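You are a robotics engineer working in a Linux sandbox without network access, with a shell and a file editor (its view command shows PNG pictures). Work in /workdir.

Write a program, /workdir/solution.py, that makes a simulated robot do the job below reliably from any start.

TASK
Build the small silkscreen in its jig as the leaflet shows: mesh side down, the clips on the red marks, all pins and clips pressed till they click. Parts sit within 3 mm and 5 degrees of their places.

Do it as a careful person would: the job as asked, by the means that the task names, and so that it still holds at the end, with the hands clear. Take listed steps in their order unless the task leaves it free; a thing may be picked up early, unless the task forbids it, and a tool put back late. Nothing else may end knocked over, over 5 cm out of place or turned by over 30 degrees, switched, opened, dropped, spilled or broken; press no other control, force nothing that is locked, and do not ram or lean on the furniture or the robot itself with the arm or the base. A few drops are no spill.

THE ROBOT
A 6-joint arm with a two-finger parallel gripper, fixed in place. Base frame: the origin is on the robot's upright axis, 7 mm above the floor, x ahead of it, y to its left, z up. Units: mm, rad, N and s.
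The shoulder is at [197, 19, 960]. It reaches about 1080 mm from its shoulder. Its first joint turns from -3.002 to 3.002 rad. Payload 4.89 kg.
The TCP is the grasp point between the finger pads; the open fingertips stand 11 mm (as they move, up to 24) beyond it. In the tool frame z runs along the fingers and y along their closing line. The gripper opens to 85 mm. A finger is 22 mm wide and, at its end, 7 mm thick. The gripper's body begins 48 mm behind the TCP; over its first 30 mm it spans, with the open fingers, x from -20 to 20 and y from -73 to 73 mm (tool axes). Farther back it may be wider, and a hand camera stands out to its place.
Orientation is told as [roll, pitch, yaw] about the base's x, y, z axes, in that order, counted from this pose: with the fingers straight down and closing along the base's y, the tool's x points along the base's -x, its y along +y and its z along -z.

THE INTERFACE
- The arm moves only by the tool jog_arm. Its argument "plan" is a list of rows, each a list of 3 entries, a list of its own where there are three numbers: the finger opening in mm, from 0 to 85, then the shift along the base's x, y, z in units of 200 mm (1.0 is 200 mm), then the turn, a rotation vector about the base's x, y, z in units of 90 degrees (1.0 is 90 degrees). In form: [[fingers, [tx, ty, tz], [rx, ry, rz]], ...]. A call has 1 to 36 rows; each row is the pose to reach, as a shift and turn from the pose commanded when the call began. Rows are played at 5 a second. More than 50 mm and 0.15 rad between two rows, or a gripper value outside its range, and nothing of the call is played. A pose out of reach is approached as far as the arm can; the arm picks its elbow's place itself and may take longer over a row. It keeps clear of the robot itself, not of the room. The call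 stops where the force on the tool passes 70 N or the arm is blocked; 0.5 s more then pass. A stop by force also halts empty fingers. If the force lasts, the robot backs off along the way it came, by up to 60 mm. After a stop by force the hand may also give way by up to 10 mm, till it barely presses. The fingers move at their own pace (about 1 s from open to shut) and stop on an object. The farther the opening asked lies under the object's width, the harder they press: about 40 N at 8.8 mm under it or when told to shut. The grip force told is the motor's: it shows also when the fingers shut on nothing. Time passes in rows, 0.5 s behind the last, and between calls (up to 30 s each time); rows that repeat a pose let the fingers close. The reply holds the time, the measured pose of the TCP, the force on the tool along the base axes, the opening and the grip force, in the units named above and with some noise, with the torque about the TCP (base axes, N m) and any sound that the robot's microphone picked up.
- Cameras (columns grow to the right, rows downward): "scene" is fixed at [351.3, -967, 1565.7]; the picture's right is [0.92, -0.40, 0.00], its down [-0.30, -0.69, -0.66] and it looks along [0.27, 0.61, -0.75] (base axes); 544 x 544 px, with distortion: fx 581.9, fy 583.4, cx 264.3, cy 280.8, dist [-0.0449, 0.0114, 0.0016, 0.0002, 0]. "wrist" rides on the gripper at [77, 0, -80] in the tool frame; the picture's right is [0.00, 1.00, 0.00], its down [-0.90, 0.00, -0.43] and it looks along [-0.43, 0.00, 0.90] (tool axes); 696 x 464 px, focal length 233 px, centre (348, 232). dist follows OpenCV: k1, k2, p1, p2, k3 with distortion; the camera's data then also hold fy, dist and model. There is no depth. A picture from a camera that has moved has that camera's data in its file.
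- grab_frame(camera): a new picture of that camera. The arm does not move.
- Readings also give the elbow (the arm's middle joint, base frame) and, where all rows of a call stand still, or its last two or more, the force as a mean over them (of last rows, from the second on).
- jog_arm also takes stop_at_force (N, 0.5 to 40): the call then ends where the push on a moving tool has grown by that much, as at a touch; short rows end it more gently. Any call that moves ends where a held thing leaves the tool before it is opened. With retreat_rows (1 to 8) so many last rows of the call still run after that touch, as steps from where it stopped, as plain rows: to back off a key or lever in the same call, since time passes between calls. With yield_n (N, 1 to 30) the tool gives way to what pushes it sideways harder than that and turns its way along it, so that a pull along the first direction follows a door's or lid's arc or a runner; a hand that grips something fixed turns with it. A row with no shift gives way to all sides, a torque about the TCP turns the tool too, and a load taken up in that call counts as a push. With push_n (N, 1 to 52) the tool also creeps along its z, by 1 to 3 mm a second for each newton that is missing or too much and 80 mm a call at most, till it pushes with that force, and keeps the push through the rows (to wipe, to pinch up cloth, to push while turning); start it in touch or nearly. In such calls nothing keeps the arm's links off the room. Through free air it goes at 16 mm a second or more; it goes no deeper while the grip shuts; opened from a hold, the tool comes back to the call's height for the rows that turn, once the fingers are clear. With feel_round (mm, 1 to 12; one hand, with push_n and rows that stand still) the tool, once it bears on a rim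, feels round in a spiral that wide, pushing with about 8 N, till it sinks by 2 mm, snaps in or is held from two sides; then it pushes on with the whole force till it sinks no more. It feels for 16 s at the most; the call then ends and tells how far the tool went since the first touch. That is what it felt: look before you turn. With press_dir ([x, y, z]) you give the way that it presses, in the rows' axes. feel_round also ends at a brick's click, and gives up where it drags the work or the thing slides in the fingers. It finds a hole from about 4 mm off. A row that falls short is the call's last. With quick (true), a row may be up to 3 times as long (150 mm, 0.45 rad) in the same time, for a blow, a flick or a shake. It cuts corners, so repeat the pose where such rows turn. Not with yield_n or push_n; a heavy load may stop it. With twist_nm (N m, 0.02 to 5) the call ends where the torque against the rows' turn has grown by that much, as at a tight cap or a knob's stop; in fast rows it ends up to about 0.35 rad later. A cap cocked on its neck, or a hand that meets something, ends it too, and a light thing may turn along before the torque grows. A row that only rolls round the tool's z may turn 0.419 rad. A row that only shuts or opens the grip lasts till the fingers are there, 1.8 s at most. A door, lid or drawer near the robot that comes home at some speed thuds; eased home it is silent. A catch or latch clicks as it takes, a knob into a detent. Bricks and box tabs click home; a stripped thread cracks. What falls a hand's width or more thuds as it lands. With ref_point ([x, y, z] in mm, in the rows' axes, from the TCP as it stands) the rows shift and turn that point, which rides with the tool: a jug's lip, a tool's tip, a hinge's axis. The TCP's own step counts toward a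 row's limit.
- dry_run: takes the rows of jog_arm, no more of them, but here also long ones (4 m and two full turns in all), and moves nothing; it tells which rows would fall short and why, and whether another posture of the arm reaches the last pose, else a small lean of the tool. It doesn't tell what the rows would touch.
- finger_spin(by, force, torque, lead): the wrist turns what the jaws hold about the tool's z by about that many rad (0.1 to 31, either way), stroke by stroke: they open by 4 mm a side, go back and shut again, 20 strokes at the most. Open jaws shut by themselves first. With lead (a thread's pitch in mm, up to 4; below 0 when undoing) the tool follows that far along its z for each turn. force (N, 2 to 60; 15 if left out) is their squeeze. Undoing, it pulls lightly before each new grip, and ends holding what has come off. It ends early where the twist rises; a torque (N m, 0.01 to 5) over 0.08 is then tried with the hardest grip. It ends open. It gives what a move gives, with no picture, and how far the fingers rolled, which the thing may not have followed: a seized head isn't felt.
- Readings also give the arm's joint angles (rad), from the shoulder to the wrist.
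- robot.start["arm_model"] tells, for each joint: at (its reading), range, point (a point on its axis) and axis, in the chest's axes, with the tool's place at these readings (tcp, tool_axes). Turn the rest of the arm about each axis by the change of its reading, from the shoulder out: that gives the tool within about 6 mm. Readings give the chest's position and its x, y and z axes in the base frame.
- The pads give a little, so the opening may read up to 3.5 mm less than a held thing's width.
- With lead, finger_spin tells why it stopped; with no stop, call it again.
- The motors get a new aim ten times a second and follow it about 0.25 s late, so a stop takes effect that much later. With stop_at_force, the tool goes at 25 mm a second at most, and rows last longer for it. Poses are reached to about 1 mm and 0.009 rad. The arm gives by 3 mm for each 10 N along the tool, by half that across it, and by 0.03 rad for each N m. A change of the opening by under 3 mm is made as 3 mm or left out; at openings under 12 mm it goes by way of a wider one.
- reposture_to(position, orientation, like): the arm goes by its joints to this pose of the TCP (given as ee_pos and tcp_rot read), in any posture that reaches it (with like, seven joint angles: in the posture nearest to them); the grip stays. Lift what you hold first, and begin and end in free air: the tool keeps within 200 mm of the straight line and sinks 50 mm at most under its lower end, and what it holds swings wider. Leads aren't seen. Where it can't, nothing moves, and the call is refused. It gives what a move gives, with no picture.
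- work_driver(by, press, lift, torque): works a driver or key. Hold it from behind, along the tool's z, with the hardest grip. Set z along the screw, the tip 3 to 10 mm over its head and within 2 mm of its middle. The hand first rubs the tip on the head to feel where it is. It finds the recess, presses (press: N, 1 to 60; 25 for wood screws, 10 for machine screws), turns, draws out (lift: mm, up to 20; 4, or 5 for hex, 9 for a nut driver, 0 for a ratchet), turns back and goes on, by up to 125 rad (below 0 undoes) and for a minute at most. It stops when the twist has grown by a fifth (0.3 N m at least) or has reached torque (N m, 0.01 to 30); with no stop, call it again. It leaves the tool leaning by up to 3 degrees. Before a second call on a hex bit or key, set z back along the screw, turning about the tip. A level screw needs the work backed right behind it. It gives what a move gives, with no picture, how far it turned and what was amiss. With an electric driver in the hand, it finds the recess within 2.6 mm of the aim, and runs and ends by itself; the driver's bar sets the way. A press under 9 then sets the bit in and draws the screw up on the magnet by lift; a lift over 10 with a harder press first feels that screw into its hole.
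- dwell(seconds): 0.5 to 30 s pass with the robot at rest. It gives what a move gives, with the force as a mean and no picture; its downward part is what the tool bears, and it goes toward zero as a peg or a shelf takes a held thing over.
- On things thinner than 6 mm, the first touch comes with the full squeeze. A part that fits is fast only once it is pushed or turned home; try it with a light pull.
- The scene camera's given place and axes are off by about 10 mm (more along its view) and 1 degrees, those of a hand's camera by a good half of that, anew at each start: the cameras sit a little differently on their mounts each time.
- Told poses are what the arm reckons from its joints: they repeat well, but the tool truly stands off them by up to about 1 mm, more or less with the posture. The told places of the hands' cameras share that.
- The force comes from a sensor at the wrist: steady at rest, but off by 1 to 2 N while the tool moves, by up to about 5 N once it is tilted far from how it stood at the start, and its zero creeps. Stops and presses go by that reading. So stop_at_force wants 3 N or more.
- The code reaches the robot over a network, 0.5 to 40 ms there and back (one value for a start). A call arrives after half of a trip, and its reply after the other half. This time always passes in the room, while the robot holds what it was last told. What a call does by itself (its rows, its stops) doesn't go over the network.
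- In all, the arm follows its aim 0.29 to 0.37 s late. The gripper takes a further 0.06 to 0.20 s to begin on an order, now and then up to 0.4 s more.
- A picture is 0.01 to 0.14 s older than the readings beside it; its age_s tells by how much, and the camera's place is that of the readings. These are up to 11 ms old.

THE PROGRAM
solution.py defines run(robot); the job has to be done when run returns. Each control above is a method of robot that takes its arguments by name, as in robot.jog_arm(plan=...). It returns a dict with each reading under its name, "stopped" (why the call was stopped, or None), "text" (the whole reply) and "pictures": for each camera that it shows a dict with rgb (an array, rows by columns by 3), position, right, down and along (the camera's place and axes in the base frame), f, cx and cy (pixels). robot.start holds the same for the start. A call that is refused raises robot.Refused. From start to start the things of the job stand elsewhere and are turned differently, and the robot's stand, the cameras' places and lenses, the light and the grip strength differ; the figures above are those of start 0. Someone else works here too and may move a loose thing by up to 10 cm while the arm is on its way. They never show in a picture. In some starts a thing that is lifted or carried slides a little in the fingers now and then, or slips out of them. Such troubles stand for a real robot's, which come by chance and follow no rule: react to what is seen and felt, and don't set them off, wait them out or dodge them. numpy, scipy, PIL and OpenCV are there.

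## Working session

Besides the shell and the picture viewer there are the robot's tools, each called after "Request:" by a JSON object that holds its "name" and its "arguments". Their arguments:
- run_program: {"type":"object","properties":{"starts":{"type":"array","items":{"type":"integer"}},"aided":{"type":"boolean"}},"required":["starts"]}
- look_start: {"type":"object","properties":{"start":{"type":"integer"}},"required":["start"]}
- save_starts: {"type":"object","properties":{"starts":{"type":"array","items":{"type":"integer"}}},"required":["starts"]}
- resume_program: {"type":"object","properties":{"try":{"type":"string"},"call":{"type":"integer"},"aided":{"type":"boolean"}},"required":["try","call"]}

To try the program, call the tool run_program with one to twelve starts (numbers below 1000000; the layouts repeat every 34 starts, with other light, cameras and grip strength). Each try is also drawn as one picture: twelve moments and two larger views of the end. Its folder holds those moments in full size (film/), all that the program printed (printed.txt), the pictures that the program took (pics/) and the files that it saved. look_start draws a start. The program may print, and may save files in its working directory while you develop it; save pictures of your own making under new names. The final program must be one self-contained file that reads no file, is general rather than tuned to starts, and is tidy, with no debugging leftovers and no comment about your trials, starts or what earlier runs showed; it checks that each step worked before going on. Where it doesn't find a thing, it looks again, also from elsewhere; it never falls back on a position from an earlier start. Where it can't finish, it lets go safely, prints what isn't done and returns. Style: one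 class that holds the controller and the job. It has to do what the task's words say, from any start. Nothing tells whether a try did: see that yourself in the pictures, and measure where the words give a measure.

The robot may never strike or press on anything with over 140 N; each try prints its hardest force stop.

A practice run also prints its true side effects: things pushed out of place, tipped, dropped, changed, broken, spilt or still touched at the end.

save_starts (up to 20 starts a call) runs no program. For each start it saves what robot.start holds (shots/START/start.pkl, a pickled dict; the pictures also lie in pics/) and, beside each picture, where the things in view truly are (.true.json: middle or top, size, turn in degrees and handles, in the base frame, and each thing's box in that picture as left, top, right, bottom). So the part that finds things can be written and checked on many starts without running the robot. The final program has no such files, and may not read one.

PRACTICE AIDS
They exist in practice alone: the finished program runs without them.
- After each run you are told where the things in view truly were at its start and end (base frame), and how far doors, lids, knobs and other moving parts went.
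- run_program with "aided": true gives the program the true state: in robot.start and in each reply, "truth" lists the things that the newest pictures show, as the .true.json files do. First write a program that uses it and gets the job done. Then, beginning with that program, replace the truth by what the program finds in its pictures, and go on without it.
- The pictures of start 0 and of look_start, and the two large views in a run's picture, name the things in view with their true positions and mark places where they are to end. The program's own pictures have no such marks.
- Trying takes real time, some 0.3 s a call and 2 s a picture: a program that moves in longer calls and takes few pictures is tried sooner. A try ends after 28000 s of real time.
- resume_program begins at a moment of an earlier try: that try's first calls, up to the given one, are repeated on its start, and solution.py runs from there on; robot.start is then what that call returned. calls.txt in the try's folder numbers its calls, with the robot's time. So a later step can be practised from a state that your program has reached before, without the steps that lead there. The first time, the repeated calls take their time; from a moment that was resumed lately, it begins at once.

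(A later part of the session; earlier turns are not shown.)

```bash
cd /workdir && cat src/f_grasp.py src/k_motion.py src/l_look.py src/m_find.py
```

```text
# ---- Grasps ----

def pinches(item):
    """Where a part can be pinched: point and closing line in its frame, width, the pads' depth under the point, cost."""
    if item.kind == "pin":
        up = item.pose[2, :3]
        depth = 8 * norm(up[:2]) + 5.5 * abs(up[2]) - 1.6
        lines = [rot(Z * angle) @ X for angle in np.arange(6) * np.pi / 6] if abs(up[2]) > 0.9 else [unit(np.cross(up, Z))]
        if up[2] < -0.9:
            return [(-8 * Z, line, 8.0, 6.0, 0.0) for line in lines]
        return [(6.5 * Z, line, 16.0, depth + up[2] - less, less / 2) for line in lines for less in (0, 2)]
    if item.kind == "clip":
        holds = [(0, X, 36.2), (14, Y, 24.0), (-14, Y, 24.0)] + [(0, Y, 24.0)] * int(item.pose[2, 2] > -0.7)
        return [(np.array([x, 0, 7.5]), line, width, depth, 5.5 - depth + abs(x) / 10) for x, line, width in holds
                for depth in (5.0, 1.0) if x * item.pose[2, 0] > -5]
    if item.kind == "panel":
        return [(np.array([x, s * 54.15, 16]), Y, 6.1, 5.0, abs(x) / 40) for s in SIGNS for x in (0, -16, 16, -32, 32)] \
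            + [(np.array([s * 79.15, y, 16]), X, 6.1, 5.0, 1 + abs(y) / 20) for s in SIGNS for y in (0, -16, 16)]
    line, width = (Y, 22.0) if abs(item.pose[2, 1]) < 0.7 else (Z, BAR_HEIGHT)
    return [(np.array([x, 0, 10]), line, width, depth, abs(x) / 40 + (6 - depth) / 6)
            for x in (0, -14, 14, -28, 28, -42, 42) for depth in (6.0, -2.0 if item.pose[2, 2] > 0.7 else -4.0)]


def grasps(item):
    """The ways to take a part as it lies, each with the tool's pose in the part's frame."""
    found = []
    leans = np.arange(-0.84, 0.85, 0.12) if item.kind in SMALL and item.pose[2, 2] < 0.7 else (0.0, 0.2, -0.2, 0.4, -0.4, 0.6, -0.6)
    for (point, line, width, depth, cost), lean, flip in itertools.product(pinches(item), leans, SIGNS):
        line = flip * item.pose[:3, :3] @ line
        if abs(line[2]) < 0.5:
            along = rot(line * lean) @ unit(line * line[2] - Z)
            axes = np.c_[np.cross(line, along), line, along]
            sine, cosine = abs(np.sin(lean)), np.cos(lean)
            aside = np.clip(11 - (depth - 5 * cosine) / max(sine, 1e-6), 0, 6) * (lean != 0)
            inside = (depth - (11 - aside) * sine) / cosine
            spot = np.array([-np.sign(axes[2, 0]) * aside, 0, fingertip(width) - inside])
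            tool = pose(apply(item.pose, point) - axes @ spot, axes)
            found.append(SimpleNamespace(tool=inverse(item.pose) @ tool, width=width, exact=True, cost=cost + (item.kind == "pin" and axes[:, 0] @ item.pose[:3, 2] > 0)))
    return found


def rough_grasps(item):
    """Pinches from any side that hold a part well enough to fetch it out of a tight or far spot."""
    points, found = apply(item.pose, SHAPES[item.kind].edges[:, 0]), []
    middle, ground = points.mean(axis=0), points[:, 2].min()
    leans = [lean for lean in np.arange(0, 1.0, 0.14) if posture(tool_pose(middle + 20 * Z, 0, lean * outward(middle))).stretch < FULL_STRETCH]
    for yaw, lean, aside, lift in itertools.product(np.arange(24) * np.pi / 12, leans[:4], range(-15, 16, 3), (1.6, 5.0)):
        tool = tool_pose(middle, yaw, lean * outward(middle))
        local = (points - middle) @ tool[:3, :3]
        between_pads = local[abs(local[:, 0] - aside) < 12, 1]
        if len(between_pads) < 10 or np.ptp(between_pads) > 50:
            continue
        width, centre = np.ptp(between_pads), (between_pads.min() + between_pads.max()) / 2
        lowest = apply(tool, [(aside + s * 11, centre + t * (width / 2 + 12), fingertip(width)) for s, t in CORNERS])[:, 2].min()
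        shift = np.array([aside, centre, (ground + lift - lowest) / tool[2, 2]])
        local = local - shift
        margin = np.minimum(11 - abs(local[:, 0]), fingertip(width) + 1 - local[:, 2])
        left, right = ((margin > 2.5) & (s * local[:, 1] > width / 2 - 0.7) for s in SIGNS)
        if left.any() and right.any():
            skew = np.linalg.norm(local[left, None, ::2] - local[right, ::2], axis=2).min() / width
            if skew < 0.5:
                cost = 1.0 + 4 * skew + max(0.0, 5 - min(margin[left].max(), margin[right].max())) / 2
                found.append(SimpleNamespace(tool=inverse(item.pose) @ tool @ pose(shift), width=width, exact=False, cost=cost))
    return found


def twins(kind, place):
    """The poses in which a part looks the same as at place."""
    return [place @ pose(turn=Z * angle) for angle in np.linspace(0, 2 * np.pi, 24 if kind == "pin" else 2, endpoint=False)]


class Trouble(Exception):
    """A step didn't work out."""


class Builder:
    """The controller and the job."""

    def __init__(self, robot):
        self.robot, self.clicks = robot, 0
        self.read(robot.start)
        self.aim, self.opening = self.tool, 85.0
        self.mount = np.eye(4)
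        self.jig = self.rack = self.board = self.held = self.grip = None
        self.leaflets, self.loose, self.built, self.doubted = [], [], [], []
        self.chance = np.random.default_rng(0)
        self.setbacks = 0

    # ---- Moving ----

    def read(self, reply):
        self.reply = reply
        self.tool = pose(reply["ee_pos"], Rotation.from_euler("xyz", reply["tcp_rot"]).as_matrix() @ DOWN)
        self.force = np.array(reply.get("mean force", reply["wrist_force"]), float)
        self.width = reply["width"]
        self.listen(reply)

    def listen(self, reply):
        self.clicks += "snap" in reply.get("text", "").partition("heard")[2]
        return reply

    def play(self, poses, **options):
        """Runs through the poses, one a row. False if the arm was stopped or fell short."""
        while poses:
            turns = np.cumsum([norm(rotvec(b @ inverse(a))) for a, b in zip([self.aim] + poses, poses[:36])])
            count = int((turns < 2.9).sum())
            twists = [difference(row, self.aim) for row in poses[:count]]
            plan = [[float(self.opening), (twist[:3] / 200).tolist(), (twist[3:] / (np.pi / 2)).tolist()] for twist in twists]
            self.read(self.robot.jog_arm(plan=plan, **options))
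            self.aim, poses = poses[count - 1], poses[count:]
            off = difference(self.tool, self.aim)
            if self.reply["stopped"] or "yield_n" in options or (norm(off[:3]) > 12 + norm(self.force) and not poses):
                self.aim = self.tool
                return False
        return True

    def go(self, *goals, step=47.0, **options):
        """Moves straight from goal to goal and comes to rest."""
        poses = [row for a, b in zip((self.aim,) + goals, goals) for row in between(a, b, step)]
        arrived = self.play(poses + poses[-1:], **options)
        if arrived and norm(self.force) < 2.5:
            off, slack = difference(self.tool, self.aim), np.repeat([0.75, 0.0065], 3)
            self.aim = nudged(self.aim, off - np.clip(off, -slack, slack))
        return arrived

    def set_fingers(self, opening):
        self.opening = opening
        self.play([self.aim] * 2)

    def at_jig(self, x, y, z=0.0, yaw=0.0):
        return self.jig.pose @ pose((x, y, z), Z * yaw)

    def bench(self):
        return self.jig.pose[2, 3] - BOARD

    def things(self, *without):
        return [item for item in [self.jig, self.rack] + self.loose + self.built if all(item is not other for other in without)]

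    def vacancies(self, kind):
        """The numbers of the places that still wait for a part of this kind."""
        return [slot for slot in range(len(PLACES[kind])) if not any((item.kind, item.slot) == (kind, slot) for item in self.built)]

    def obstacles(self, *without):
        """Boxes for all that stands in the way, but for the things named; the last one is the bench."""
        table = moved(self.jig.pose, [box((-2000, 2000), (-340, 900), (-300, -BOARD))])
        return np.concatenate([bulk(self.things(*without)), self.leaflets, table])

    def room(self, tool, obstacles, load=True):
        """How far arm, hand and what it holds stay from the obstacles; very low if out of reach."""
        if not posture(tool).feasible:
            return -100.0
        boxes = [moved(tool, hand_boxes(max(self.opening, self.width))), arm_boxes(tool)]
        if self.held and load:
            boxes.append(moved(tool @ self.grip, SHAPES[self.held.kind].boxes))
        return gaps(np.concatenate(boxes), obstacles).min()

    def travel(self, goal, opening=None):
        """Goes to a pose in free air by the lowest way that keeps clear of everything."""
        obstacles, start = self.obstacles(), self.aim
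        obstacles[-1, 3] += 10 * Z
        self.opening = self.opening if opening is None else opening
        need = min(14.0, self.room(start, obstacles) - 1.5, self.room(goal, obstacles) - 1.5)
        front = self.at_jig(0, -130)[:3, 3]

        def raised(tool, height, inward):
            return shifted(tool, height * Z + inward * unit((front - tool[:3, 3]) * (1, 1, 0)))

        ways = [[goal]] + [[raised(start, *lift), raised(goal, *lift), goal]
                           for lift in ((25, 0), (50, 15), (90, 40), (60, 120), (140, 90))]
        halfway = tool_pose(front + 190 * Z, (lean_and_yaw(start)[1] + lean_and_yaw(goal)[1]) / 2)
        ways += [[raised(start, *lift), halfway, raised(goal, *lift), goal] for lift in ((40, 10), (90, 60))]
        best = (-np.inf, None)
        for way in ways:
            room = min(self.room(row, obstacles) for a, b in zip([start] + way, way) for row in between(a, b, 25.0))
            best = max(best, (room, way), key=lambda entry: entry[0])
            if room >= need:
                break
        if best[0] < min(need, 2.0):
            raise Trouble("no free way")
        if not self.go(*best[1]):
            raise Trouble("stopped on the way")

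    # ---- Looking ----

    def snap(self):
        picture = self.listen(self.robot.grab_frame(camera="wrist"))["pictures"]["wrist"]
        return make_view(picture, self.tool, self.width, self.mount)

    def look_at(self, point, distance, yaws, lean=np.zeros(3), slant=0.14):
        """Takes a picture of a point, leaning outward as far as the reach asks for."""
        obstacles, now = self.obstacles(), lean_and_yaw(self.aim)[1]
        for extra in np.arange(0, 1.0, 0.14):
            tools = [tool_pose(point, yaw, lean + extra * outward(point)) @ pose((slant * distance - 76, 0, 80 - distance)) for yaw in yaws]
            tools = [tool for tool in tools if self.room(tool, obstacles) > 15]
            if tools:
                self.travel(min(tools, key=lambda tool: abs(lean_and_yaw(tool)[1] - now)))
                return self.snap()
        return None

    def settle_on(self, place):
        """Takes a rough place for the jig, and until they are seen, usual places for rack and leaflets."""
        self.jig = thing("jig", place)
        self.rack = thing("rack", self.at_jig(*RACK_AT, -BOARD))
        self.leaflets = [leaflet_box(self.at_jig(0, 130, -BOARD), 900)]

    def find_jig(self):
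        """Spots the jig with the scene camera and pins it down with the hand's camera."""
        picture, home = self.robot.start["pictures"]["scene"], self.aim
        for swing in (0.7, -0.7, 1.3, -1.3, 0.0):
            score, place = spot_jig(make_view(picture), (BENCH_GUESS + 15) * Z, 1100, 4.0)
            if score > 0.1:
                self.settle_on(shifted(place, -5 * Z))
                view = self.look_at(self.at_jig(0, -15)[:3, 3], 290, [heading(place) + np.pi / 2])
                found = view and max((spot_jig(view, place[:3, 3] + rise * Z, 220, 2.5) for rise in (-14, 0, 14)), key=lambda entry: entry[0])
                if found and found[0] > 0.05:
                    self.jig.pose = shifted(found[1], -8 * Z)
                    fit(self.jig, [view], (8, 8, 15, 0.015, 0.015, 0.05), (9, 8, 6, 5, 4, 3, 2, 1.5))
                    if support(self.jig, [view]) > 0.45:
                        self.settle_on(pose(self.jig.pose[:3, 3], Z * heading(self.jig.pose)))
                        return view
                self.travel(home)
            aside = pose(60 * X) @ pose(turn=Z * swing) @ pose(-60 * X) @ shifted(home, 60 * Z)
            if posture(aside).feasible:
                self.go(aside, stop_at_force=15)
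            picture = self.robot.grab_frame(camera="scene")["pictures"]["scene"]
        raise Trouble("the jig was not found")

    def adjust(self, views, radii, height_spread):
        """Fits the jig's place and the camera's seat on the hand together."""
        spread = np.array([20, 20, height_spread, 1e-5, 1e-5, 0.1, 6, 6, 12, 0.015, 0.015, 0.015])
        start = self.jig.pose
        for radius in radii:
            matrix, vector = map(sum, zip(*[evidence(view, self.jig, radius, bulk(self.loose)) for view in views]))
            gone = np.r_[difference(self.jig.pose, start), difference(self.mount, np.eye(4))]
            change = np.linalg.solve(matrix + np.diag(spread ** -2), vector - gone * spread ** -2)
            self.jig.pose, self.mount = nudged(self.jig.pose, change[:6]), self.mount @ pose(change[6:9], change[9:])
            for view in views:
                view.camera = view.told @ self.mount

    def calibrate(self, first):
        """Learns the camera's seat from views of the jig all round, and the jig's height by touch."""
        views = [first]
        for turn, distance, lean in ((0.8, 200, 0.0), (2.2, 180, 0.0), (-0.8, 190, 0.3), (-2.2, 170, 0.0)):
            yaw = posture(first.tool).swing + turn
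            view = self.look_at(self.at_jig(0, -10)[:3, 3], distance, [yaw], lean * self.jig.pose[:3, 0])
            if view:
                views.append(view)
                self.adjust(views, (14, 12, 9, 7, 5, 3, 2)[len(views) > 2:], 20)
        for x in (0, -55, 55):
            touch = tool_pose(self.at_jig(x, -30, fingertip(0) - PAD_GIVE)[:3, 3], lean_and_yaw(self.aim)[1])
            self.travel(shifted(touch, 30 * Z), 0.0)
            self.set_fingers(0.0)
            touched = not self.go(shifted(touch, -20 * Z), step=4.0, stop_at_force=4)
            rise = self.tool[2, 3] - touch[2, 3]
            self.go(shifted(self.aim, 50 * Z))
            if touched and abs(rise) < 12:
                self.jig.pose = shifted(self.jig.pose, rise * Z)
                self.mount = shifted(self.mount, rise * first.told[2, :3])
                for view in views:
                    view.camera = view.told @ self.mount
                self.adjust(views, (4, 3, 2, 1.5, 1.5), 0.01)
                if support(self.jig, views) > 0.45:
                    self.settle_on(self.jig.pose)
                    return views
        raise Trouble("the jig could not be measured")

    def survey(self, spots, distance=270):
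        """Pictures of the bench from above some spots, given in the jig's frame."""
        self.opening = 85.0
        yaw = heading(self.jig.pose) + np.pi / 2
        views = [self.look_at(self.at_jig(x, y, -BOARD)[:3, 3], distance, [yaw]) for x, y in spots]
        return [view for view in views if view]

    def guesses(self, kind, area, thorough):
        """Rated guesses where a part lies in an area: the usual way on the bench, or also turned over or on other things."""
        known, blockers, found = self.obstacles(), bulk(self.things()), []
        for level, stencil in itertools.product(LEVELS, stencils(kind)) if thorough else [(0.0, stencils(kind)[0])]:
            height = 3.5 * round((level + stencil.height) / 3.5)
            if height not in area.maps:
                area.maps[height] = plan_maps(area.views, self.at_jig(0, 0, height - BOARD), area.xs, area.ys, blockers)
            flips = (0, np.pi) if abs(stencil.rest[2, 2]) < 0.1 else (0,)
            items = (thing(kind, self.at_jig(x, y, level - BOARD, yaw + flip) @ stencil.rest)
                     for x, y, yaw in candidates(area.maps[height], stencil, self.board) for flip in flips)
            items = (item for item in items if gaps(bulk([item])[:1], known).min() > -5 and gaps(bulk([item]), known).min() < 4)
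            for item in itertools.islice(items, 24 if stencil.rest is PIN_LYING and not level else 8):
                item.askew = level > 0
                settle(item, nearest(area.views, item, 4), blockers, self.board, 3)
                x, y, _ = apply(inverse(self.jig.pose), item.pose[:3, 3])
                item.merit *= 0.7 ** ((abs(x) > 345 or y > 150) + sum(norm(item.pose[:3, 3] - spot) < 8 for spot in self.doubted))
                found.append(item)
        return sorted(found, key=lambda item: -item.merit)

    def find(self, views):
        """Looks in the views for the parts that are missing: first for the plain cases, then for the rest."""
        area = plan_area(views, (20, -35), (420, 260))
        for thorough, kind in itertools.product((False, True), RESTS):
            for item in self.guesses(kind, area, thorough) if self.missing(kind) else []:
                likely = item.merit > (LIKELY if thorough else SURE)[kind]
                if likely and self.missing(kind) and gaps(bulk([item]), bulk(self.loose)).min() > -4:
                    self.loose.append(item)

    def missing(self, kind):
        return len(self.vacancies(kind)) > sum(item.kind == kind for item in self.loose)

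    def first_look(self):
        """Measures the jig, the leaflet and the parts."""
        close = self.calibrate(self.find_jig())
        views, ground = self.survey(SURVEY, 245), self.at_jig(0, 0, -BOARD)
        self.adjust(close + views, (2, 1.5, 1.5), 0.01)
        self.settle_on(self.jig.pose)
        self.board = tint(self.jig, COLOURS["jig"][0], views, NO_BOXES)
        score, foot = spot_leaflet(plan_maps(views, ground, np.arange(-470, 470, 1.5), np.arange(40, 290, 1.5)))
        if score > 0.5:
            self.leaflets = [leaflet_box(ground @ foot)] + [leaflet_box(self.at_jig(x, 105, -BOARD), 300) for x in (640, -760)]
        self.find(views)
        log("found", " ".join("%s %.2f" % (item.kind[:2], item.merit) for item in self.loose), "missing", [kind for kind in PLACES if self.missing(kind)], views[0].n, views[-1].n)

    def check_jig(self):
        """Looks whether the parts that aren't fast yet still sit in the jig, and whether a pin stands in a hole."""
        fast = {"long bar": "pin", "short bar": "pin", "panel": "clip"}
        for item in self.built[::-1]:
            if item.kind in fast and len(self.vacancies(fast[item.kind])) == 4 and not self.seated(item):
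                self.built = [other for other in self.built if other is not item]
        for slot in [] if self.vacancies("long bar") or self.vacancies("short bar") else self.vacancies("pin"):
            tries = [thing("pin", shifted(self.place_of("pin", slot), rise * Z)) for rise in (0, 6, 11, 15)]
            views = self.close_ups(tries[1])
            for pin in tries:
                pin.askew, pin.slot = True, slot
                settle(pin, views, bulk(self.things()), self.board, 2)
            pin = max(tries, key=lambda pin: pin.merit * in_hole(pin))
            log("  hole", slot, [v.n for v in views], "merit %.2f" % pin.merit, difference(pin.pose, self.place_of("pin", slot))[:5])
            if in_hole(pin) and pin.merit > SURE["pin"]:
                self.loose.append(pin)

    def look_again(self):
        """Looks the bench over anew, from other spots each time, and closely where the hand is."""
        here = apply(inverse(self.jig.pose), self.tool[:3, 3])[:2]
        spots = [here + offset for offset in ((-45, -35), (45, -35), (45, 35), (-45, 35))]
        views = self.survey(spots, 190) + self.survey(np.array(SURVEY) + self.chance.uniform(-25, 25, 2), 245)
        self.loose = []
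        self.find(views)
        built = len(self.built)
        self.check_jig()
        if len(self.built) < built:
            self.find(views)
        log("found", " ".join("%s %.2f" % (item.kind[:2], item.merit) for item in self.loose), "missing", [kind for kind in PLACES if self.missing(kind)], views[0].n, views[-1].n)
```

```bash
cd /workdir && cat src/n_job.py
```

```text
    # ---- Planning ----

    def strain(self, tool, width, obstacles):
        """The cost of having the hand at a pose round something of that width, and the opening that fits there."""
        lean = 1 + tool[2, 2]
        arm = lean < 0.55 and posture(tool)
        if not (arm and arm.feasible and posture(shifted(tool, HOVER * Z)).feasible) or gaps(arm_boxes(tool), obstacles).min() < 10:
            return np.inf, width
        best = (np.inf, width)
        for spare in (16, 10, 6):
            boxes = moved(tool, np.concatenate([hand_boxes(width)[:2], hand_boxes(width + spare)]))
            free = gaps(boxes, obstacles) - np.repeat([0, 1, 5], [4, 10, 3])
            if free.min() > 0.6:
                near = min(free[4:].min(), gaps(boxes[:4], obstacles[:-1]).min())
                best = min(best, ((16 - spare) / 12 + max(0.0, 4 - near) ** 2 / 6, width + spare))
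                if near > 3:
                    break
        return best[0] + lean + 12 * lean ** 2 + max(0.0, abs(arm.roll) - 2.4) + max(0.0, arm.stretch - 780) / 30, best[1]

    def plan(self, item, options, goals):
        """The cheapest of some grasps of a part with which it can be let go at one of the goals."""
        obstacles, best = self.obstacles(item), SimpleNamespace(cost=np.inf)
        for grasp in options:
            cost, grasp.opening = self.strain(item.pose @ grasp.tool, grasp.width, obstacles)
            grasp.cost += cost + self.chance.uniform(0, min(self.setbacks + max(item.fetched - 1, 0), 4) / 2)
        for grasp, goal in itertools.product(sorted(options, key=lambda grasp: grasp.cost), goals):
            if grasp.cost + goal.cost < best.cost - 0.05:
                cost, release = self.strain(goal.pose @ grasp.tool, grasp.width, obstacles)
                if grasp.cost + goal.cost + cost < best.cost:
                    best = SimpleNamespace(cost=grasp.cost + goal.cost + cost, grasp=grasp, goal=goal, release=release)
        return best

    def place_of(self, kind, slot):
        """Where a part belongs, going by the parts that it has to fit."""
        place = self.jig.pose @ PLACES[kind][slot]
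        bars = [bar for bar in self.built if bar.kind.endswith("bar")]
        if kind == "pin":
            holes = [apply(bar.pose, (x, 0, BAR_HEIGHT)) for bar in bars if bar.kind == "short bar" for x in (-69, 69)]
            return shifted(place, (min(holes, key=lambda hole: norm(hole - place[:3, 3])) - place[:3, 3]) * (1, 1, 0))
        if kind.endswith("bar"):
            return shifted(place, 0.45 * unit(place[:3, 3] - self.jig.pose[:3, 3]))
        return self.frame() @ PLACES[kind][slot]

    def frame(self):
        """The jig's frame, shifted and turned to where the four bars lie in it."""
        bars = [bar for bar in self.built if bar.kind.endswith("bar")]
        offsets = [apply(inverse(self.jig.pose), bar.pose[:3, 3]) - PLACES[bar.kind][bar.slot][:3, 3] for bar in bars]
        turns = [wrap(2 * (heading(bar.pose) - heading(self.jig.pose @ PLACES[bar.kind][bar.slot]))) / 2 for bar in bars]
        return self.at_jig(*np.mean(offsets, axis=0)[:2], 0.0, np.mean(turns))

    def goals(self, kind):
        """The poses in which a part can be let go at a free place; a pin also a little higher."""
        return [SimpleNamespace(pose=shifted(twin, (LET_GO[kind] + lift) * Z), slot=slot, lift=lift, cost=lift / 2)
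                for lift in ((0, 3) if kind == "pin" else (0,))
                for slot in self.vacancies(kind) for twin in twins(kind, self.place_of(kind, slot))]

    def clearings(self, item):
        """Free spots with a heading, on the bench or the jig's board, where a part would be easy to take; each with a cost."""
        pin, obstacles = item.kind == "pin", self.obstacles(item)
        half = np.maximum(abs(SHAPES[item.kind].edges[:, 0, :2]).max(axis=0), 18)
        footprint = [box((-half[0], half[0]), (-half[1], half[1]), (0, 2))]
        spots = apply(self.jig.pose, [(x, y, -BOARD) for x in range(-280, 281, 15) for y in range(-195, 61, 15)])
        turns = (0, 0.6, -0.6, 1.2, -1.2) if item.kind in SMALL else np.arange(-6, 6) * np.pi / 12
        frames = np.array([pose(spot, Z * (np.arctan2(-spot[1], -spot[0]) + turn)) for spot in spots for turn in turns] + [self.jig.pose])
        prints, spots = np.concatenate([moved(frame, footprint) for frame in frames]), frames[:, :3, 3]
        free = np.r_[gaps(prints[:-1], obstacles[:-1], 50.0), gaps(prints[-1:], obstacles[1:-1], 50.0) - 200 * (item.kind in SMALL)]
        x, y, _ = np.moveaxis(apply(inverse(self.jig.pose), corners_of(prints)), 2, 0)
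        brink = np.maximum(-215 - y.min(axis=1), abs(x).max(axis=1) - 320)
        worth = free - abs(np.linalg.norm(spots[:, :2], axis=1) - 650) / 15 + np.minimum(y.mean(axis=1) + 150, 0) / 3
        tried = np.linalg.norm(spots - item.pose[:3, 3], axis=1) < 60 * (item.fetched > 1)
        worth[(free < 3) | (brink > 0) | tried] = -np.inf
        reach_in, found = [tool_pose((16, 0, 27), yaw, 0.84 * Y * pin) for yaw in (0, np.pi)], []
        while len(found) < 20 and worth.max() > -np.inf:
            apart = np.linalg.norm(spots - spots[worth.argmax()], axis=1)
            for index in np.flatnonzero((apart < 1) & (worth > -np.inf)):
                costs = [min(self.strain(frames[index] @ pose(turn=Z * roll) @ tool, 16.0, obstacles)[0] + k for k, tool in enumerate(reach_in))
                         for roll in (-0.35, 0, 0.35)]
                astray = 1 + frames[index, :2, 0] @ unit(spots[index, :2])
                found.append((astray / 2 - worth[index] / 20 + np.minimum(costs, 8).mean(), frames[index]))
            worth[apart < 70] = -np.inf
        found.sort(key=lambda entry: entry[0])
        return [(cost - found[0][0], frame) for cost, frame in found[:8]]

    def stages(self, item):
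        """Poses in a clearing in which to let a part go: the right way up, tipping toward that, or as it lies."""
        pin, lowest = item.kind == "pin", apply(item.pose, SHAPES[item.kind].edges[:, 0])[:, 2].min()
        tipping = [tilt * Y for tilt in PIN_TILTS[1:]] if pin else [s * (0.6 + side) * X for s in SIGNS for side in (0, np.pi / 2)]
        rests = RESTS[item.kind] + [resting(item.kind, turn) for turn in tipping if pin or item.kind.endswith("bar")]
        rests = [twin for rest in rests for twin in twins(item.kind, rest)
                 if twin[2, 2] > max(item.pose[2, 2] - 0.5, -0.6) and (not pin or abs(twin[2, 1]) < 0.01 or item.pose[2, 2] < -0.9)]
        if not item.fetched:
            rests.append(pose((0, 0, item.pose[2, 3] - lowest), rot(-Z * heading(item.pose, 2 * pin)) @ item.pose[:3, :3]))
        return [SimpleNamespace(pose=shifted(frame, lift * Z) @ rest, slot=None, lift=lift,
                                cost=cost + lift / 3 + 12 * int(1.3 - pin - rest[2, 2]) + pin * max(0.0, 0.7 - 3 * rest[2, 2]))
                for cost, frame in self.clearings(item) for lift in (1, 4, 7) for rest in rests]

    def stroke(self, item):
        """Start and end of the best stroke of the shut fingertips that pushes a part toward free bench."""
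        points, others, obstacles = apply(item.pose, SHAPES[item.kind].edges[:, 0]), self.obstacles(item), self.obstacles()
        middle, best = points.mean(axis=0), (np.inf, None)
        for angle, turn, lean in itertools.product(np.arange(16) * np.pi / 8, np.arange(4) * np.pi / 2, (0, 0.2, 0.4, 0.55, 0.7)):
            push = rot(Z * angle) @ X
            tool = tool_pose(middle, angle + turn, lean * outward(middle)) @ pose(-fingertip(0) * Z)
            tool = shifted(tool, (points[:, 2].min() + 2 - corners_of(moved(tool, hand_boxes(6)[:2]))[..., 2].min()) * Z)
            in_the_way = abs((points - middle) @ np.cross(Z, push)) < 14
            start = shifted(tool, (((points - middle) @ push)[in_the_way].min(initial=0) - 17) * push)
            end = shifted(start, 45 * push)
            cost = self.strain(start, 0.0, obstacles)[0] + self.strain(end, 0.0, others)[0] + self.chance.uniform(0, 0.5)
            free = [gaps(moved(pose(way * push), bulk([item])), others[:-1]).min() for way in (15, 30, 45)]
            x, y, _ = apply(inverse(self.jig.pose), middle + 45 * push)
            cost += abs(norm(end[:2, 3]) - 650) / 15 - free[-1] / 8 + max(0.0, -170 - y, abs(x) - 270) / 5
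            if min(free) > 0 and cost < best[0]:
                best = (cost, (start, end))
        return best[1]

    def detour(self, item):
        stages = self.stages(item)
        way = self.plan(item, grasps(item), stages)
        if way.cost > 2.5:
            way = min(way, self.plan(item, rough_grasps(item), stages), key=lambda option: option.cost)
        way.cost += 5.0
        return way

    def choose(self, item):
        """The best way for a part: straight to a place, or to a spot where it can be taken better."""
        way = self.plan(item, grasps(item), self.goals(item.kind))
        return way if way.cost < 6.0 + 3 * item.fetched else min(way, self.detour(item), key=lambda option: option.cost)
```

```bash
cd /workdir && cat src/o_job.py; cat dev/log.py
```

```text
    # ---- Taking and placing ----

    def close_ups(self, item):
        """Two pictures of a part from opposite sides, or from wherever it can be seen."""
        pin, views = item.kind == "pin", []
        middle, side = apply(item.pose, (0, 0, 0 if pin else 10)), heading(item.pose, 2 * pin) + np.pi / 2
        side += np.pi * (abs(wrap(side - lean_and_yaw(self.aim)[1])) > np.pi / 2)
        self.opening = 85.0
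        for extra, turn in itertools.product((0, 60), (0, 1, 0.75, 0.25, -0.75, -0.25, 0.5, -0.5)):
            if len(views) < 2:
                distance = extra + (140 if item.kind in SMALL else 190)
                views += filter(None, [self.look_at(middle, distance, [side + np.pi * turn], slant=0.42 if item.kind in SMALL else 0.14)])
        return views

    def inspect(self, item):
        """Measures a loose part from close by, and looks round for it if it isn't there."""
        for _ in range(3):
            spot, views = item.pose[:3, 3], self.close_ups(item)
            self.loose = [other for other in self.loose if other is not item]
            if not views:
                break
            settle(item, views, bulk(self.things()), self.board, 6)
            log("inspect", item.kind, [v.n for v in views], "merit %.2f" % item.merit, "tilt %.1f" % np.degrees(np.arccos(item.pose[2, 2])), apply(inverse(self.jig.pose), item.pose[:3, 3]), true(self, item))
            if item.merit < SURE[item.kind] + 0.1:
                x, y, _ = apply(inverse(self.jig.pose), spot)
                best = max([item] + self.guesses(item.kind, plan_area(views, (x, y), (140, 140)), True), key=lambda other: other.merit)
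                settle(best, views, bulk(self.things()), self.board, 3)
                item.pose, item.merit, item.askew = best.pose, best.merit, best.askew
                log("  round", "merit %.2f" % item.merit, "tilt %.1f" % np.degrees(np.arccos(item.pose[2, 2])), apply(inverse(self.jig.pose), item.pose[:3, 3]), true(self, item))
            if item.merit < max(LIKELY[item.kind], SURE[item.kind] * 0.9 ** (self.setbacks + 1)):
                break
            self.loose.append(item)
            if norm(item.pose[:3, 3] - spot) < 15:
                if item.kind == "pin":
                    tilt = np.arccos(item.pose[2, 2])
                    tilt = next((usual for usual in PIN_TILTS[:2] if abs(tilt - usual) < 0.14), tilt)
                    item.pose = pose(item.pose[:3, 3], Z * heading(item.pose, 2)) @ pose(turn=tilt * Y)
                return
        self.doubted.append(spot)
        raise Trouble(f"a {item.kind} isn't where it was")

    def take(self, item, grasp):
        """Picks a part up after a last look at it."""
        self.travel(backed(item.pose @ grasp.tool, HOVER), grasp.opening)
        view, blockers, before = self.snap(), bulk(self.things(item)), item.pose
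        fit(item, [view], (1.0, 1.0, 0.2, 0.003, 0.003, 0.02), (3, 2, 1.5), blockers)
        log("  hover", view.n, difference(item.pose, before)[:3], "support %.2f" % support(item, [view], blockers))
        if support(item, [view], blockers) < 0.8 * LIKELY[item.kind]:
            raise Trouble(f"a {item.kind} was moved")
        tool = item.pose @ grasp.tool
        self.go(backed(tool, 22))
        self.go(tool, step=6.0, stop_at_force=6)
        short = self.tool[2, 3] - tool[2, 3]
        if short > 2.0:
            raise Trouble(f"the fingers met something beside a {item.kind}")
        grip, nominal = inverse(self.tool) @ item.pose, inverse(grasp.tool)
        self.set_fingers(0.0)
        log("  shut", "short %.1f" % short, self.width, self.reply["gripper_force"])
        if self.width < 3.0 or (grasp.exact and abs(self.width - grasp.width) > 2.5):
            self.set_fingers(grasp.opening)
            raise Trouble(f"the fingers missed a {item.kind}")
        self.grip = nudged(nominal, difference(grip, nominal) * (1, 0, 1, 0, 1, 0))
        self.held, item.grasp, item.source = item, grasp, self.aim
        self.loose = [other for other in self.loose if other is not item]
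        self.go(shifted(self.aim, 26 * Z))
        self.check_hold()

    def holding(self):
        return self.held is not None and self.width > 3.0

    def check_hold(self):
        if not self.holding():
            raise Trouble(f"a {self.held.kind} slipped out")
        if self.held.grasp.exact and abs(self.width - self.held.grasp.width) > 2.5:
            raise Trouble(f"a {self.held.kind} has turned in the fingers")

    def follow_slide(self):
        """Looks whether the held part has slid in the fingers. A small part's slide shows only across the line of sight."""
        view, small, tries = self.snap(), self.held.kind in SMALL, []
        held, line = self.tool @ self.grip, self.tool[:3, 1]
        sight = unit(held[:3, 3] - view.camera[:3, 3])
        across = unit(np.cross(line, sight))
        for slide, turn in ((0, 0), (4, 0), (2, 0.2), (2, -0.2), (8, 0)):
            other = thing(self.held.kind, nudged(held, np.r_[-slide * Z, turn * line]))
            fit(other, [view], (2.0, 0.3, 0.1 if small else 2.0, 0.01, 0.1, 0.01), (7, 5, 4, 3, 2, 1.5, 1.5), axes=np.c_[across, line, np.cross(across, line)])
            tries.append((support(other, [view]) + 0.08 * (slide == 0), other.pose))
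        sure, seen = max(tries, key=lambda entry: entry[0])
        slid = difference(seen, held)
        if small:
            way = -Z if abs(across[2]) > 0.6 else across
            slid[:3] = way * (slid[:3] @ across) / (way @ across)
        slid = np.r_[slid[:3] - line * (slid[:3] @ line), line * (slid[3:] @ line)]
        self.held.pose = held
        log("  in hand", view.n, slid[:3], "%.2f" % (slid[3:] @ line), "sure %.2f" % sure, "w %.1f" % self.width, true(self, self.held))
        if sure > SURE[self.held.kind] and (norm(slid[:3]) > 1.6 or norm(slid[3:]) > (0.12 if small else 0.02)):
            self.grip = inverse(self.tool) @ nudged(held, slid)
            log("  SLID")

    def let_go(self, opening):
        """Opens the fingers, rising as much as the lower one would sink, and draws back."""
        self.held, self.opening = None, opening
        self.play([shifted(self.aim, int((opening - self.width) / 2 * abs(self.aim[2, 1])) * Z)] * 3)
        self.go(backed(self.aim, HOVER))

    def rake(self, item):
        """Pushes a part that can't be taken to where there is more room."""
        stroke = self.stroke(item)
        if not stroke:
            raise Trouble(f"a {item.kind} can't be reached")
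        start, end = stroke
        self.travel(shifted(start, HOVER * Z), 0.0)
        self.set_fingers(0.0)
        if self.go(start, step=6.0, stop_at_force=4):
            self.go(end, step=4.0, stop_at_force=6)
        log("  RAKE", difference(self.tool, start)[:3], self.reply["stopped"])
        item.pose = shifted(item.pose, 0.8 * (self.tool[:3, 3] - start[:3, 3]) * (1, 1, 0))
        self.go(shifted(self.aim, HOVER * Z + 0.1 * (start[:3, 3] - end[:3, 3])))

    def lower(self, goal, offset):
        """Lowers the held part gently to its goal, a pin giving way to its hole; tells how far short it stopped."""
        tool = shifted(goal.pose, offset - goal.lift * Z) @ inverse(self.grip)
        self.go(shifted(tool, 15 * Z))
        if self.held.kind == "pin" and goal.slot is not None:
            self.go(shifted(tool, 8 * Z), step=2.0, stop_at_force=6)
            for force in (8, 14, 20):
                if 1.5 < self.tool[2, 3] - tool[2, 3] < (10.0 if force == 8 else ENTERED["pin"]):
                    self.go(shifted(self.aim, (tool[2, 3] - 1 - self.aim[2, 3]) * Z), step=1.0, stop_at_force=force, yield_n=1.5)
                    log("    yield", force, difference(self.tool, tool)[:3], bool(self.reply["stopped"]))
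        else:
            self.go(shifted(tool, -Z), step=3.0, stop_at_force=4 if goal.slot is None else 8)
        return self.tool[2, 3] - tool[2, 3]

    def put(self, way):
        """Brings the held part to its goal, trying close beside where it doesn't enter, and lets go."""
        item, goal = self.held, way.goal
        self.travel(shifted(goal.pose, 24 * Z) @ inverse(self.grip))
        self.check_hold()
        if item.grasp.exact:
            self.follow_slide()
        along = unit((goal.pose @ inverse(self.grip))[:3, 1 if item.kind == "clip" else 0] * (1, 1, 0))
        step = 2.2 if item.kind == "pin" else 1.1
        for ahead, aside in ((0, 0), (1, 0), (-1, 0), (0, 1), (0, -1), (2, 0), (-2, 0), *CORNERS, (0, 2), (0, -2), (3, 0)):
            short = self.lower(goal, step * (ahead * along + aside * np.cross(Z, along)))
            log("  put", (ahead, aside), "short %.1f" % short, self.force, heard(self))
            self.check_hold()
            if short < ENTERED[item.kind] or goal.slot is None:
                item.pose = self.tool @ self.grip
                return self.let_go(way.release)
            self.go(shifted(self.aim, 8 * Z))
        raise Trouble(f"a {item.kind} didn't go in")

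    def press(self, point, force):
        """Presses on a point with the shut fingertips, harder step by step, till it clicks or bears the force.

        Tells how high over the point they first touched something.
        """
        obstacles, now = self.obstacles(), lean_and_yaw(self.aim)[1]
        tools = [tool_pose(point + (fingertip(0) - PAD_GIVE) * Z, heading(self.jig.pose) + turn) for turn in np.arange(4) * np.pi / 2]
        tool = min(tools, key=lambda tool: self.strain(shifted(tool, 6 * Z), 0.0, obstacles)[0] + abs(lean_and_yaw(tool)[1] - now) / 4)
        self.travel(shifted(tool, 22 * Z), 0.0)
        self.set_fingers(0.0)
        idle, clicks = self.force[2], self.clicks
        self.go(shifted(tool, -4 * Z), step=4.0, stop_at_force=4)
        height = self.tool[2, 3] - tool[2, 3]
        for _ in range(12):
            lack = force - (self.force[2] - idle)
            if self.clicks > clicks or lack < 0 or self.tool[2, 3] < tool[2, 3] - 3:
                break
            self.go(shifted(self.aim, -np.clip(lack / 3, 2, 6) * Z), step=2.0)
        log("  press", "%.0f N" % (self.force[2] - idle), "touch %.1f" % height, "end", difference(self.tool, tool)[:3], "snap" * (self.clicks > clicks))
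        self.go(shifted(tool, 22 * Z), step=15.0)
        return height

    def seated(self, item):
        """Measures a bar or the panel in the jig; true if it lies flat in its place."""
        place = min(twins(item.kind, self.jig.pose @ PLACES[item.kind][item.slot]), key=lambda twin: norm(rotvec(twin @ inverse(item.pose))))
        views, blockers, half = self.close_ups(item), bulk(self.things(item)), SHAPES[item.kind].boxes[0, 4]
        corners = [(s * half[0], t * half[1] * (item.kind == "panel"), 10) for s, t in CORNERS]
        tries = [thing(item.kind, shifted(place, lift * Z)) for lift in (0, 5, 10)]
        for other in tries:
            fit(other, views, (2, 2, 4, 0.06, 0.06, 0.03), (7, 5, 4, 3, 2, 1.5), blockers)
            other.merit = support(other, views, blockers)
        best = max(tries, key=lambda other: other.merit)
        off = apply(best.pose, corners) - apply(place, corners)
        log("  sits", [v.n for v in views], apply(inverse(self.jig.pose), best.pose[:3, 3]), off[:, 2], "support %.2f" % best.merit)
        item.pose, item.high = best.pose, apply(best.pose, np.array(corners)[off[:, 2] > off[:, 2].max() - 2].mean(axis=0) * (0.85, 0.92, 2))
        return best.merit > 0.4 and abs(off[:, 2]).max() < 2.0 and abs(off[:, :2]).max() < 3.0

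    def click(self, item, clicks):
        """Presses a pin or a clip till it has clicked, or a pin is felt to be home already."""
        top = apply(item.pose, (0, 0, HEAD_HEIGHT if item.kind == "pin" else CLIP_HEIGHT))
        inward = -np.sign(PLACES[item.kind][item.slot][1, 3]) * self.jig.pose[:3, 1]
        for offset, force in zip((0, 0) if item.kind == "pin" else (3, 10, -8), (55, 60, 60)):
            if self.clicks == clicks and abs(self.press(top + offset * inward, force)) < 1.5 and item.kind == "pin":
                return True
        return self.clicks > clicks

    def secure(self, item, clicks):
        """Makes sure of a part that has been put in its place: by its click, or by a look and a nudge."""
        self.built.append(item)
        done = False
        try:
            done = self.click(item, clicks) if item.kind in SMALL else self.seated(item)
            if not done and item.kind not in SMALL:
                self.press(item.high, 10)
                done = self.seated(item)
        finally:
            if not done:
                self.built.pop()
        if not done:
            raise Trouble(f"a {item.kind} doesn't sit in its place")
        self.setbacks = 0
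        if item.kind == "pin" and not self.vacancies("pin"):
            for bar in self.built[:4]:
                self.seated(bar)

    def add(self, kind):
        """Brings one part of a kind to its place, or at least to a spot from where it can get there."""
        items, clicks = sorted((item for item in self.loose if item.kind == kind), key=lambda item: (item.slot is None, -item.merit)), self.clicks
        if not items:
            raise Trouble(f"a {kind} wasn't found")
        for item in items:
            if item.slot is not None:
                self.loose = [other for other in self.loose if other is not item]
                item.pose = self.place_of(kind, item.slot)
                return self.secure(item, clicks)
            self.inspect(item)
            way = self.choose(item)
            if way.cost < np.inf:
                break
        else:
            return self.rake(item)
        log("  way cost %.1f slot" % way.cost, way.goal.slot, "lean %.0f/%.0f" % tuple(np.degrees(np.arccos(-0.99999 * (p @ way.grasp.tool)[2, 2])) for p in (item.pose, way.goal.pose)), "cam", "low" if way.grasp.tool[2, 0] > 0 else "high", "%.0f %.0f" % (way.grasp.opening, way.release), "" if way.grasp.exact else "ROUGH")
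        self.take(item, way.grasp)
        self.put(way)
        item.slot, item.askew = way.goal.slot, False
        if item.slot is None:
            item.pose = shifted(way.goal.pose, -way.goal.lift * Z)
            item.merit, item.fetched = 1.0, item.fetched + 1
            return self.loose.append(item)
        if kind in SMALL:
            item.pose = shifted(way.goal.pose, -LET_GO[kind] * Z)
        return self.secure(item, clicks)

    # ---- The job ----

    def back_off(self):
        """Lifts the hand clear, and lays back what it still holds."""
        self.go(shifted(self.aim, 30 * Z), stop_at_force=20)
        if self.holding():
            self.travel(shifted(self.held.source, 30 * Z))
            self.go(self.held.source, step=4.0, stop_at_force=5)
            self.let_go(self.held.grasp.opening)
        self.held = None

    def stand_clear(self):
        """Sets down what the hand may still hold, and leaves the hand open well over the bench."""
        if self.holding():
            self.go(shifted(self.aim, (self.bench() - self.aim[2, 3]) * Z), step=5.0, stop_at_force=4)
            self.let_go(self.width + 10)
        self.opening = 85.0
        self.go(shifted(self.aim, 100 * Z - 30 * unit(self.aim[:3, 3] * (1, 1, 0))), stop_at_force=20)

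    def undone(self):
        """The kinds of the parts that aren't built in yet, in the leaflet's order."""
        return [kind for kind in PLACES for _ in self.vacancies(kind)]

    def build(self):
        """Adds part after part; after a setback it backs off and looks again."""
        trouble = None
        for _ in range(MOST_STEPS):
            if not self.undone() or self.setbacks > MOST_SETBACKS:
                break
            try:
                if trouble:
                    self.back_off()
                if self.board is None:
                    self.first_look()
                elif trouble:
                    self.look_again()
                trouble = None
                self.add(self.undone()[0])
            except (Trouble, self.robot.Refused) as error:
                log("TROUBLE", error, self.reply["stopped"], heard(self), self.jig and apply(inverse(self.jig.pose), self.tool[:3, 3]))
                trouble, self.setbacks = error, self.setbacks + 1
        self.stand_clear()
        log("GAVE UP" if self.undone() else "DONE")
        if self.undone():
            print(f"Not done: {', '.join(self.undone())} still to be fitted ({trouble or 'no progress'}).")
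        else:
            print("The silkscreen is built.")


def run(robot):
    Builder(robot).build()


# ---- dev ----
import pickle as _pk, time as _tm, re as _re
_count=[0]
_B=[None]
def _logsnap(self):
    _B[0]=self
    r=self.listen(self.robot.grab_frame(camera="wrist")); picture=r["pictures"]["wrist"]; self.truth=r.get('truth')
    v=make_view(picture,self.tool,self.width,self.mount); v.n=_count[0]
    W=[(t.kind,t.pose,getattr(t,'slot',None)) for t in self.things() if t is not None]
    _pk.dump(dict(pic=picture,tool=self.tool,width=self.width,mount=self.mount,t=self.reply['t'],truth=self.truth,world=W,held=self.held and self.held.kind,grip=self.grip),open('v%03d.pkl'%_count[0],'wb')); _count[0]+=1
    return v
Builder.snap=_logsnap
np.set_printoptions(precision=2,suppress=True,linewidth=170)
def log(*a):
    with open('log.txt','a') as f: print('%4.0f'%(_B[0].reply['t'] if _B[0] else 0),*[np.round(x,3) if isinstance(x,np.ndarray) else x for x in a if not (isinstance(x,str) and x=='')],file=f)
def heard(b):
    return ' '.join(l for l in b.reply['text'].split('\n') if _re.search('sound|heard|click|thud',l))
_KIND={'long frame bar':'long bar','short frame bar':'short bar','yellow mesh panel':'panel','corner pin':'pin','red frame clip':'clip'}
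def true(b,item):
    T=getattr(b,'truth',None)
    if not T: return ''
    if isinstance(T,dict): T=T.get('things') or sum([v if isinstance(v,list) else v.get('things',[]) for v in T.values()],[])
    m=apply(item.pose,{'pin':(0,0,-3.5),'clip':(0,0,7.3)}.get(item.kind,(0,0,10)))
    c=[(norm(np.array(t['centre'])-m),i) for i,t in enumerate(T) if _KIND.get(t['name'])==item.kind]
    if not c: return 'T none'
    t=T[min(c)[1]]
    return 'T %s tilt %s/%.0f'%(np.round(np.array(t['centre'])-m,1),t['tilt'],np.degrees(np.arccos(np.clip(item.pose[2,2],-1,1))))
def restore(robot,run,n):
    r=_pk.load(open(f'/workdir/runs/{run}/v{n:03d}.pkl','rb'))
    if 'ee_pos' not in robot.start: robot.start=robot.dwell(seconds=0.5)
    b=Builder(robot); _B[0]=b; b.mount=r['mount']; b.settle_on(r['world'][0][1]); b.opening=b.width
    b.leaflets=[leaflet_box(b.at_jig(0,140,-9))]
    for k,p,slot in r['world'][2:]:
        t=thing(k,p); t.slot=slot; t.merit=0.5
        (b.loose if slot is None else b.built).append(t)
    if r['held']: b.held=thing(r['held'],r['tool']@r['grip']); b.grip=r['grip']; b.opening=max(0,b.width-10)
    return b
_read=Builder.read
def _logread(self,reply):
    _read(self,reply); st=reply.get('stopped'); h=heard(self) if 'text' in reply else ''
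    if (st and 'as much as was asked' not in st and 'left the tool' not in st) or (h and h!='heard: snap') or norm(self.force)>65: log('  EVENT',st and st[:90],h,self.force)
Builder.read=_logread
```

```bash
cd /workdir && cat dev/ds.py dev/t28.py dev/t26.py dev/t18.py; cat dev/lg.sh dev/sum.py dev/mk.sh
```

```text
exec(open('/workdir/dev/lib.py').read())
from multiprocessing import Pool
import re
cv2.setNumThreads(1)
def log(*a): pass
MID={'pin':(0,0,-3.5),'clip':(0,0,7.3)}
def rec(run,n): return pickle.load(open(f'/workdir/runs/{run}/v{n:03d}.pkl','rb'))
def tlist(T):
    if not T: return []
    if isinstance(T,dict): T=T.get('things') or sum([v if isinstance(v,list) else v.get('things',[]) for v in T.values()],[])
    return T
def blank(jig,mount):
    b=Builder.__new__(Builder); b.loose,b.built,b.held,b.doubted,b.hunches=[],[],None,[],[]; b.settle_on(jig); b.mount=mount; b.chance=np.random.default_rng(0); b.setbacks=0; return b
WORLDS=pickle.load(open('/workdir/dev/worlds.pkl','rb'))
def scene(key):
    """key: start number, or (run, first, last). Gives builder, views, true loose parts."""
    if isinstance(key,int):
        st,S=load_survey(key); b=blank(st['jig'],st['mount']); b.board=tint(b.jig,COLOURS['jig'][0],S,NO_BOXES); T=parts(key); s=key
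    else:
        run,a,z=key; r=rec(run,z); b=blank(r['world'][0][1],r['mount']); S=[getview(run,n) for n in range(a,z+1)]; s=int(run.split('start')[1])
        b.board=tint(b.jig,COLOURS['jig'][0],[getview(run,n,r['mount']) for n in range(5,16)],NO_BOXES)
        for k,p,slot in r['world'][2:]:
            if slot is not None: t=thing(k,p); t.slot=slot; b.built.append(t)
        T=[]
        for n in range(z,a-1,-1):
            for t in tlist(rec(run,n)['truth']):
                c=np.array(t['centre'])
                if t['name'] in KIND and not any(k==KIND[t['name']] and norm(c-c2)<6 for k,c2,_ in T): T.append((KIND[t['name']],c,t))
        T=[(k,c,t) for k,c,t in T if not any(o.kind==k and norm(apply(o.pose,MID.get(k,(0,0,10)))-c)<5 for o in b.built)]
    P=b.jig.pose@inverse(WORLDS[s%34][0])@WORLDS[s%34][2]
    b.leaflets=[leaflet_box(P)]+[leaflet_box(b.at_jig(x,105,-9),300) for x in (640,-760)]
    return b,S,T
def again(*nums):
    out=[]
    for num in nums:
        for f in sorted(glob.glob(f'/workdir/runs/{num}_*/log.txt')):
            out+=[(f.split('/')[-2],int(l.split()[-2]),int(l.split()[-1])) for l in open(f) if ' found ' in l]
    return out
def injig(b,p): return apply(inverse(b.jig.pose),p)
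def state(run,n):
    r=rec(run,n); b=blank(r['world'][0][1],r['mount']); s=int(run.split('start')[1]); b.opening=b.width=85
    for k,p,slot in r['world'][2:]:
        t=thing(k,p); t.slot=slot; t.merit=0.5; (b.loose if slot is None else b.built).append(t)
    P=b.jig.pose@inverse(WORLDS[s%34][0])@WORLDS[s%34][2]
    b.leaflets=[leaflet_box(P)]+[leaflet_box(b.at_jig(x,105,-9),300) for x in (640,-760)]
    return b
exec(open('/workdir/dev/ds.py').read())
def job(run):
    b=state(run,16); S=[getview(run,n,b.mount) for n in range(5,16)]; b.board=tint(b.jig,COLOURS['jig'][0],S,NO_BOXES)
    js=support(b.jig,S,bulk(b.loose)); R=[];N=[]
    for n in range(5,16):
        g=np.sqrt(rec(run,n)['pic']['rgb'].astype(np.float32).mean(axis=2)+5)
        def gr(s): 
            h=cv2.GaussianBlur(g,(0,0),s); return np.percentile(np.hypot(cv2.Sobel(h,-1,1,0),cv2.Sobel(h,-1,0,1)),99.7)
        R.append(gr(0.6)/gr(2.0)); N.append(np.median(abs(cv2.Laplacian(g,-1))))
    M={k:np.mean([merit(i,nearest(S,i,4),bulk(b.things(i)),b.board) for i in b.loose if i.kind==k]) for k in PLACES}
    return [int(run.split('start')[1]),js,np.mean(R),np.mean(N),g.mean()]+list(M.values())
with Pool(2) as p: A=np.array(p.map(job,[d.split('/')[-1] for d in glob.glob('/workdir/runs/02[23]_*')]))
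np.set_printoptions(precision=2); print(A[A[:,2].argsort()]); print(np.corrcoef(A[:,1:].T)[:4])
exec(open('/workdir/dev/ds.py').read())
def job(a):
    run,n,kind,xy=a
    r=rec(run,n+1); b=blank(r['world'][0][1],r['mount']); b.board=tint(b.jig,COLOURS['jig'][0],[getview(run,k) for k in range(5,16)],NO_BOXES)
    for k,p,slot in r['world'][2:]:
        t=thing(k,p); t.slot=slot; (b.loose if slot is None else b.built).append(t)
    it=min((i for i in b.loose if i.kind==kind),key=lambda i:norm(apply(inverse(b.jig.pose),i.pose[:3,3])[:2]-xy))
    V=[getview(run,n),getview(run,n+1)]
    for v in V: v.n=0
    b.close_ups=lambda item:V; out=[]; t=time.time()
    globals()['true']=lambda *a:''; globals()['log']=lambda *x: out.append(' '.join(str(y) for y in x if isinstance(y,str)))
    try: b.inspect(it)
    except Trouble as e: out.append(str(e))
    return f'{a} {out} {time.time()-t:.0f}s'
with Pool(2) as p: print('\n'.join(p.map(job,eval(sys.argv[1]))))
exec(open('/workdir/dev/ds.py').read())
def job(key):
    b,S,T=scene(key); t0=time.time(); G=[]; g=b.guesses
    def rec_(*a): r=g(*a); G.extend(r); return r
    b.guesses=rec_; b.find(S)
    def err(it): return min([(norm(apply(it.pose,MID.get(it.kind,(0,0,10)))-c),t['tilt']) for k,c,t in T if k==it.kind],default=(999,0))
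    s=f'{key} {time.time()-t0:.0f}s'
    for k in RESTS:
        m=[it.merit for it in b.loose if it.kind==k and err(it)[0]<5]; f=[it.merit for it in G if it.kind==k and err(it)[0]>17 and gaps(bulk([it]),bulk(b.loose)).min()>-4 or any(it is o for o in b.loose) and it.kind==k and err(it)[0]>17]
        if m or f: s+=f' {k[:2]} {min(m,default=0):.2f}/{max(f,default=0):.2f}'.replace('0.','.')
    for it in b.loose:
        e,tl=err(it); tilt=np.degrees(np.arccos(it.pose[2,2]))
        if e>2.8 or abs(tilt-tl)>20: s+=f' [{it.kind} e{e:.1f} m{it.merit:.2f} t{tilt:.0f}/{tl} {injig(b,it.pose[:3,3]).round()}]'
    s+=''.join(f' MISSING {k}' for k in RESTS if b.missing(k))
    return s
if __name__=='__main__':
    keys=eval(sys.argv[1])
    with Pool(2) as p: print('\n'.join(p.map(job,keys,1)))
#!/bin/bash
# usage: lg.sh run from to  (compact log between times)
awk -v a=$2 -v b=$3 '$1>=a && $1<=b' /workdir/runs/$1/log.txt | grep -v "${X:-hover\|in hand\|sits\|yield}" | sed 's/stopped in row [0-9]*: //; s/; the commanded[^[]*/ /; s/  */ /g' | cut -c1-130
import sys,glob,re
for d in sorted(glob.glob(f'/workdir/runs/{sys.argv[1]}_start*'),key=lambda d:int(d.split('start')[1])):
    try: L=open(d+'/log.txt').read().split('\n')
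    except Exception: print(d,'no log'); continue
    ev=[l for l in L if re.search('TROUBLE|GAVE|SLID|EVENT|RAKE',l)]
    print(d.split('/')[-1],L[-2][:40].strip(),'| snaps',sum('snap' in l for l in L),'presses',sum(' press ' in l for l in L),'puts',sum(' put ' in l for l in L),'stages',sum('slot None' in l for l in L),'slid',sum('SLID' in l for l in L))
    for l in ev:
        if 'SLID' not in l: print('     ',re.sub(r'stopped in row \d+: |; the commanded[^\[]*','',l)[:150])
#!/bin/bash
cd /workdir; cat src/*.py "$@" > solution.py; python -c "import ast;ast.parse(open('solution.py').read())" && wc -l solution.py
```

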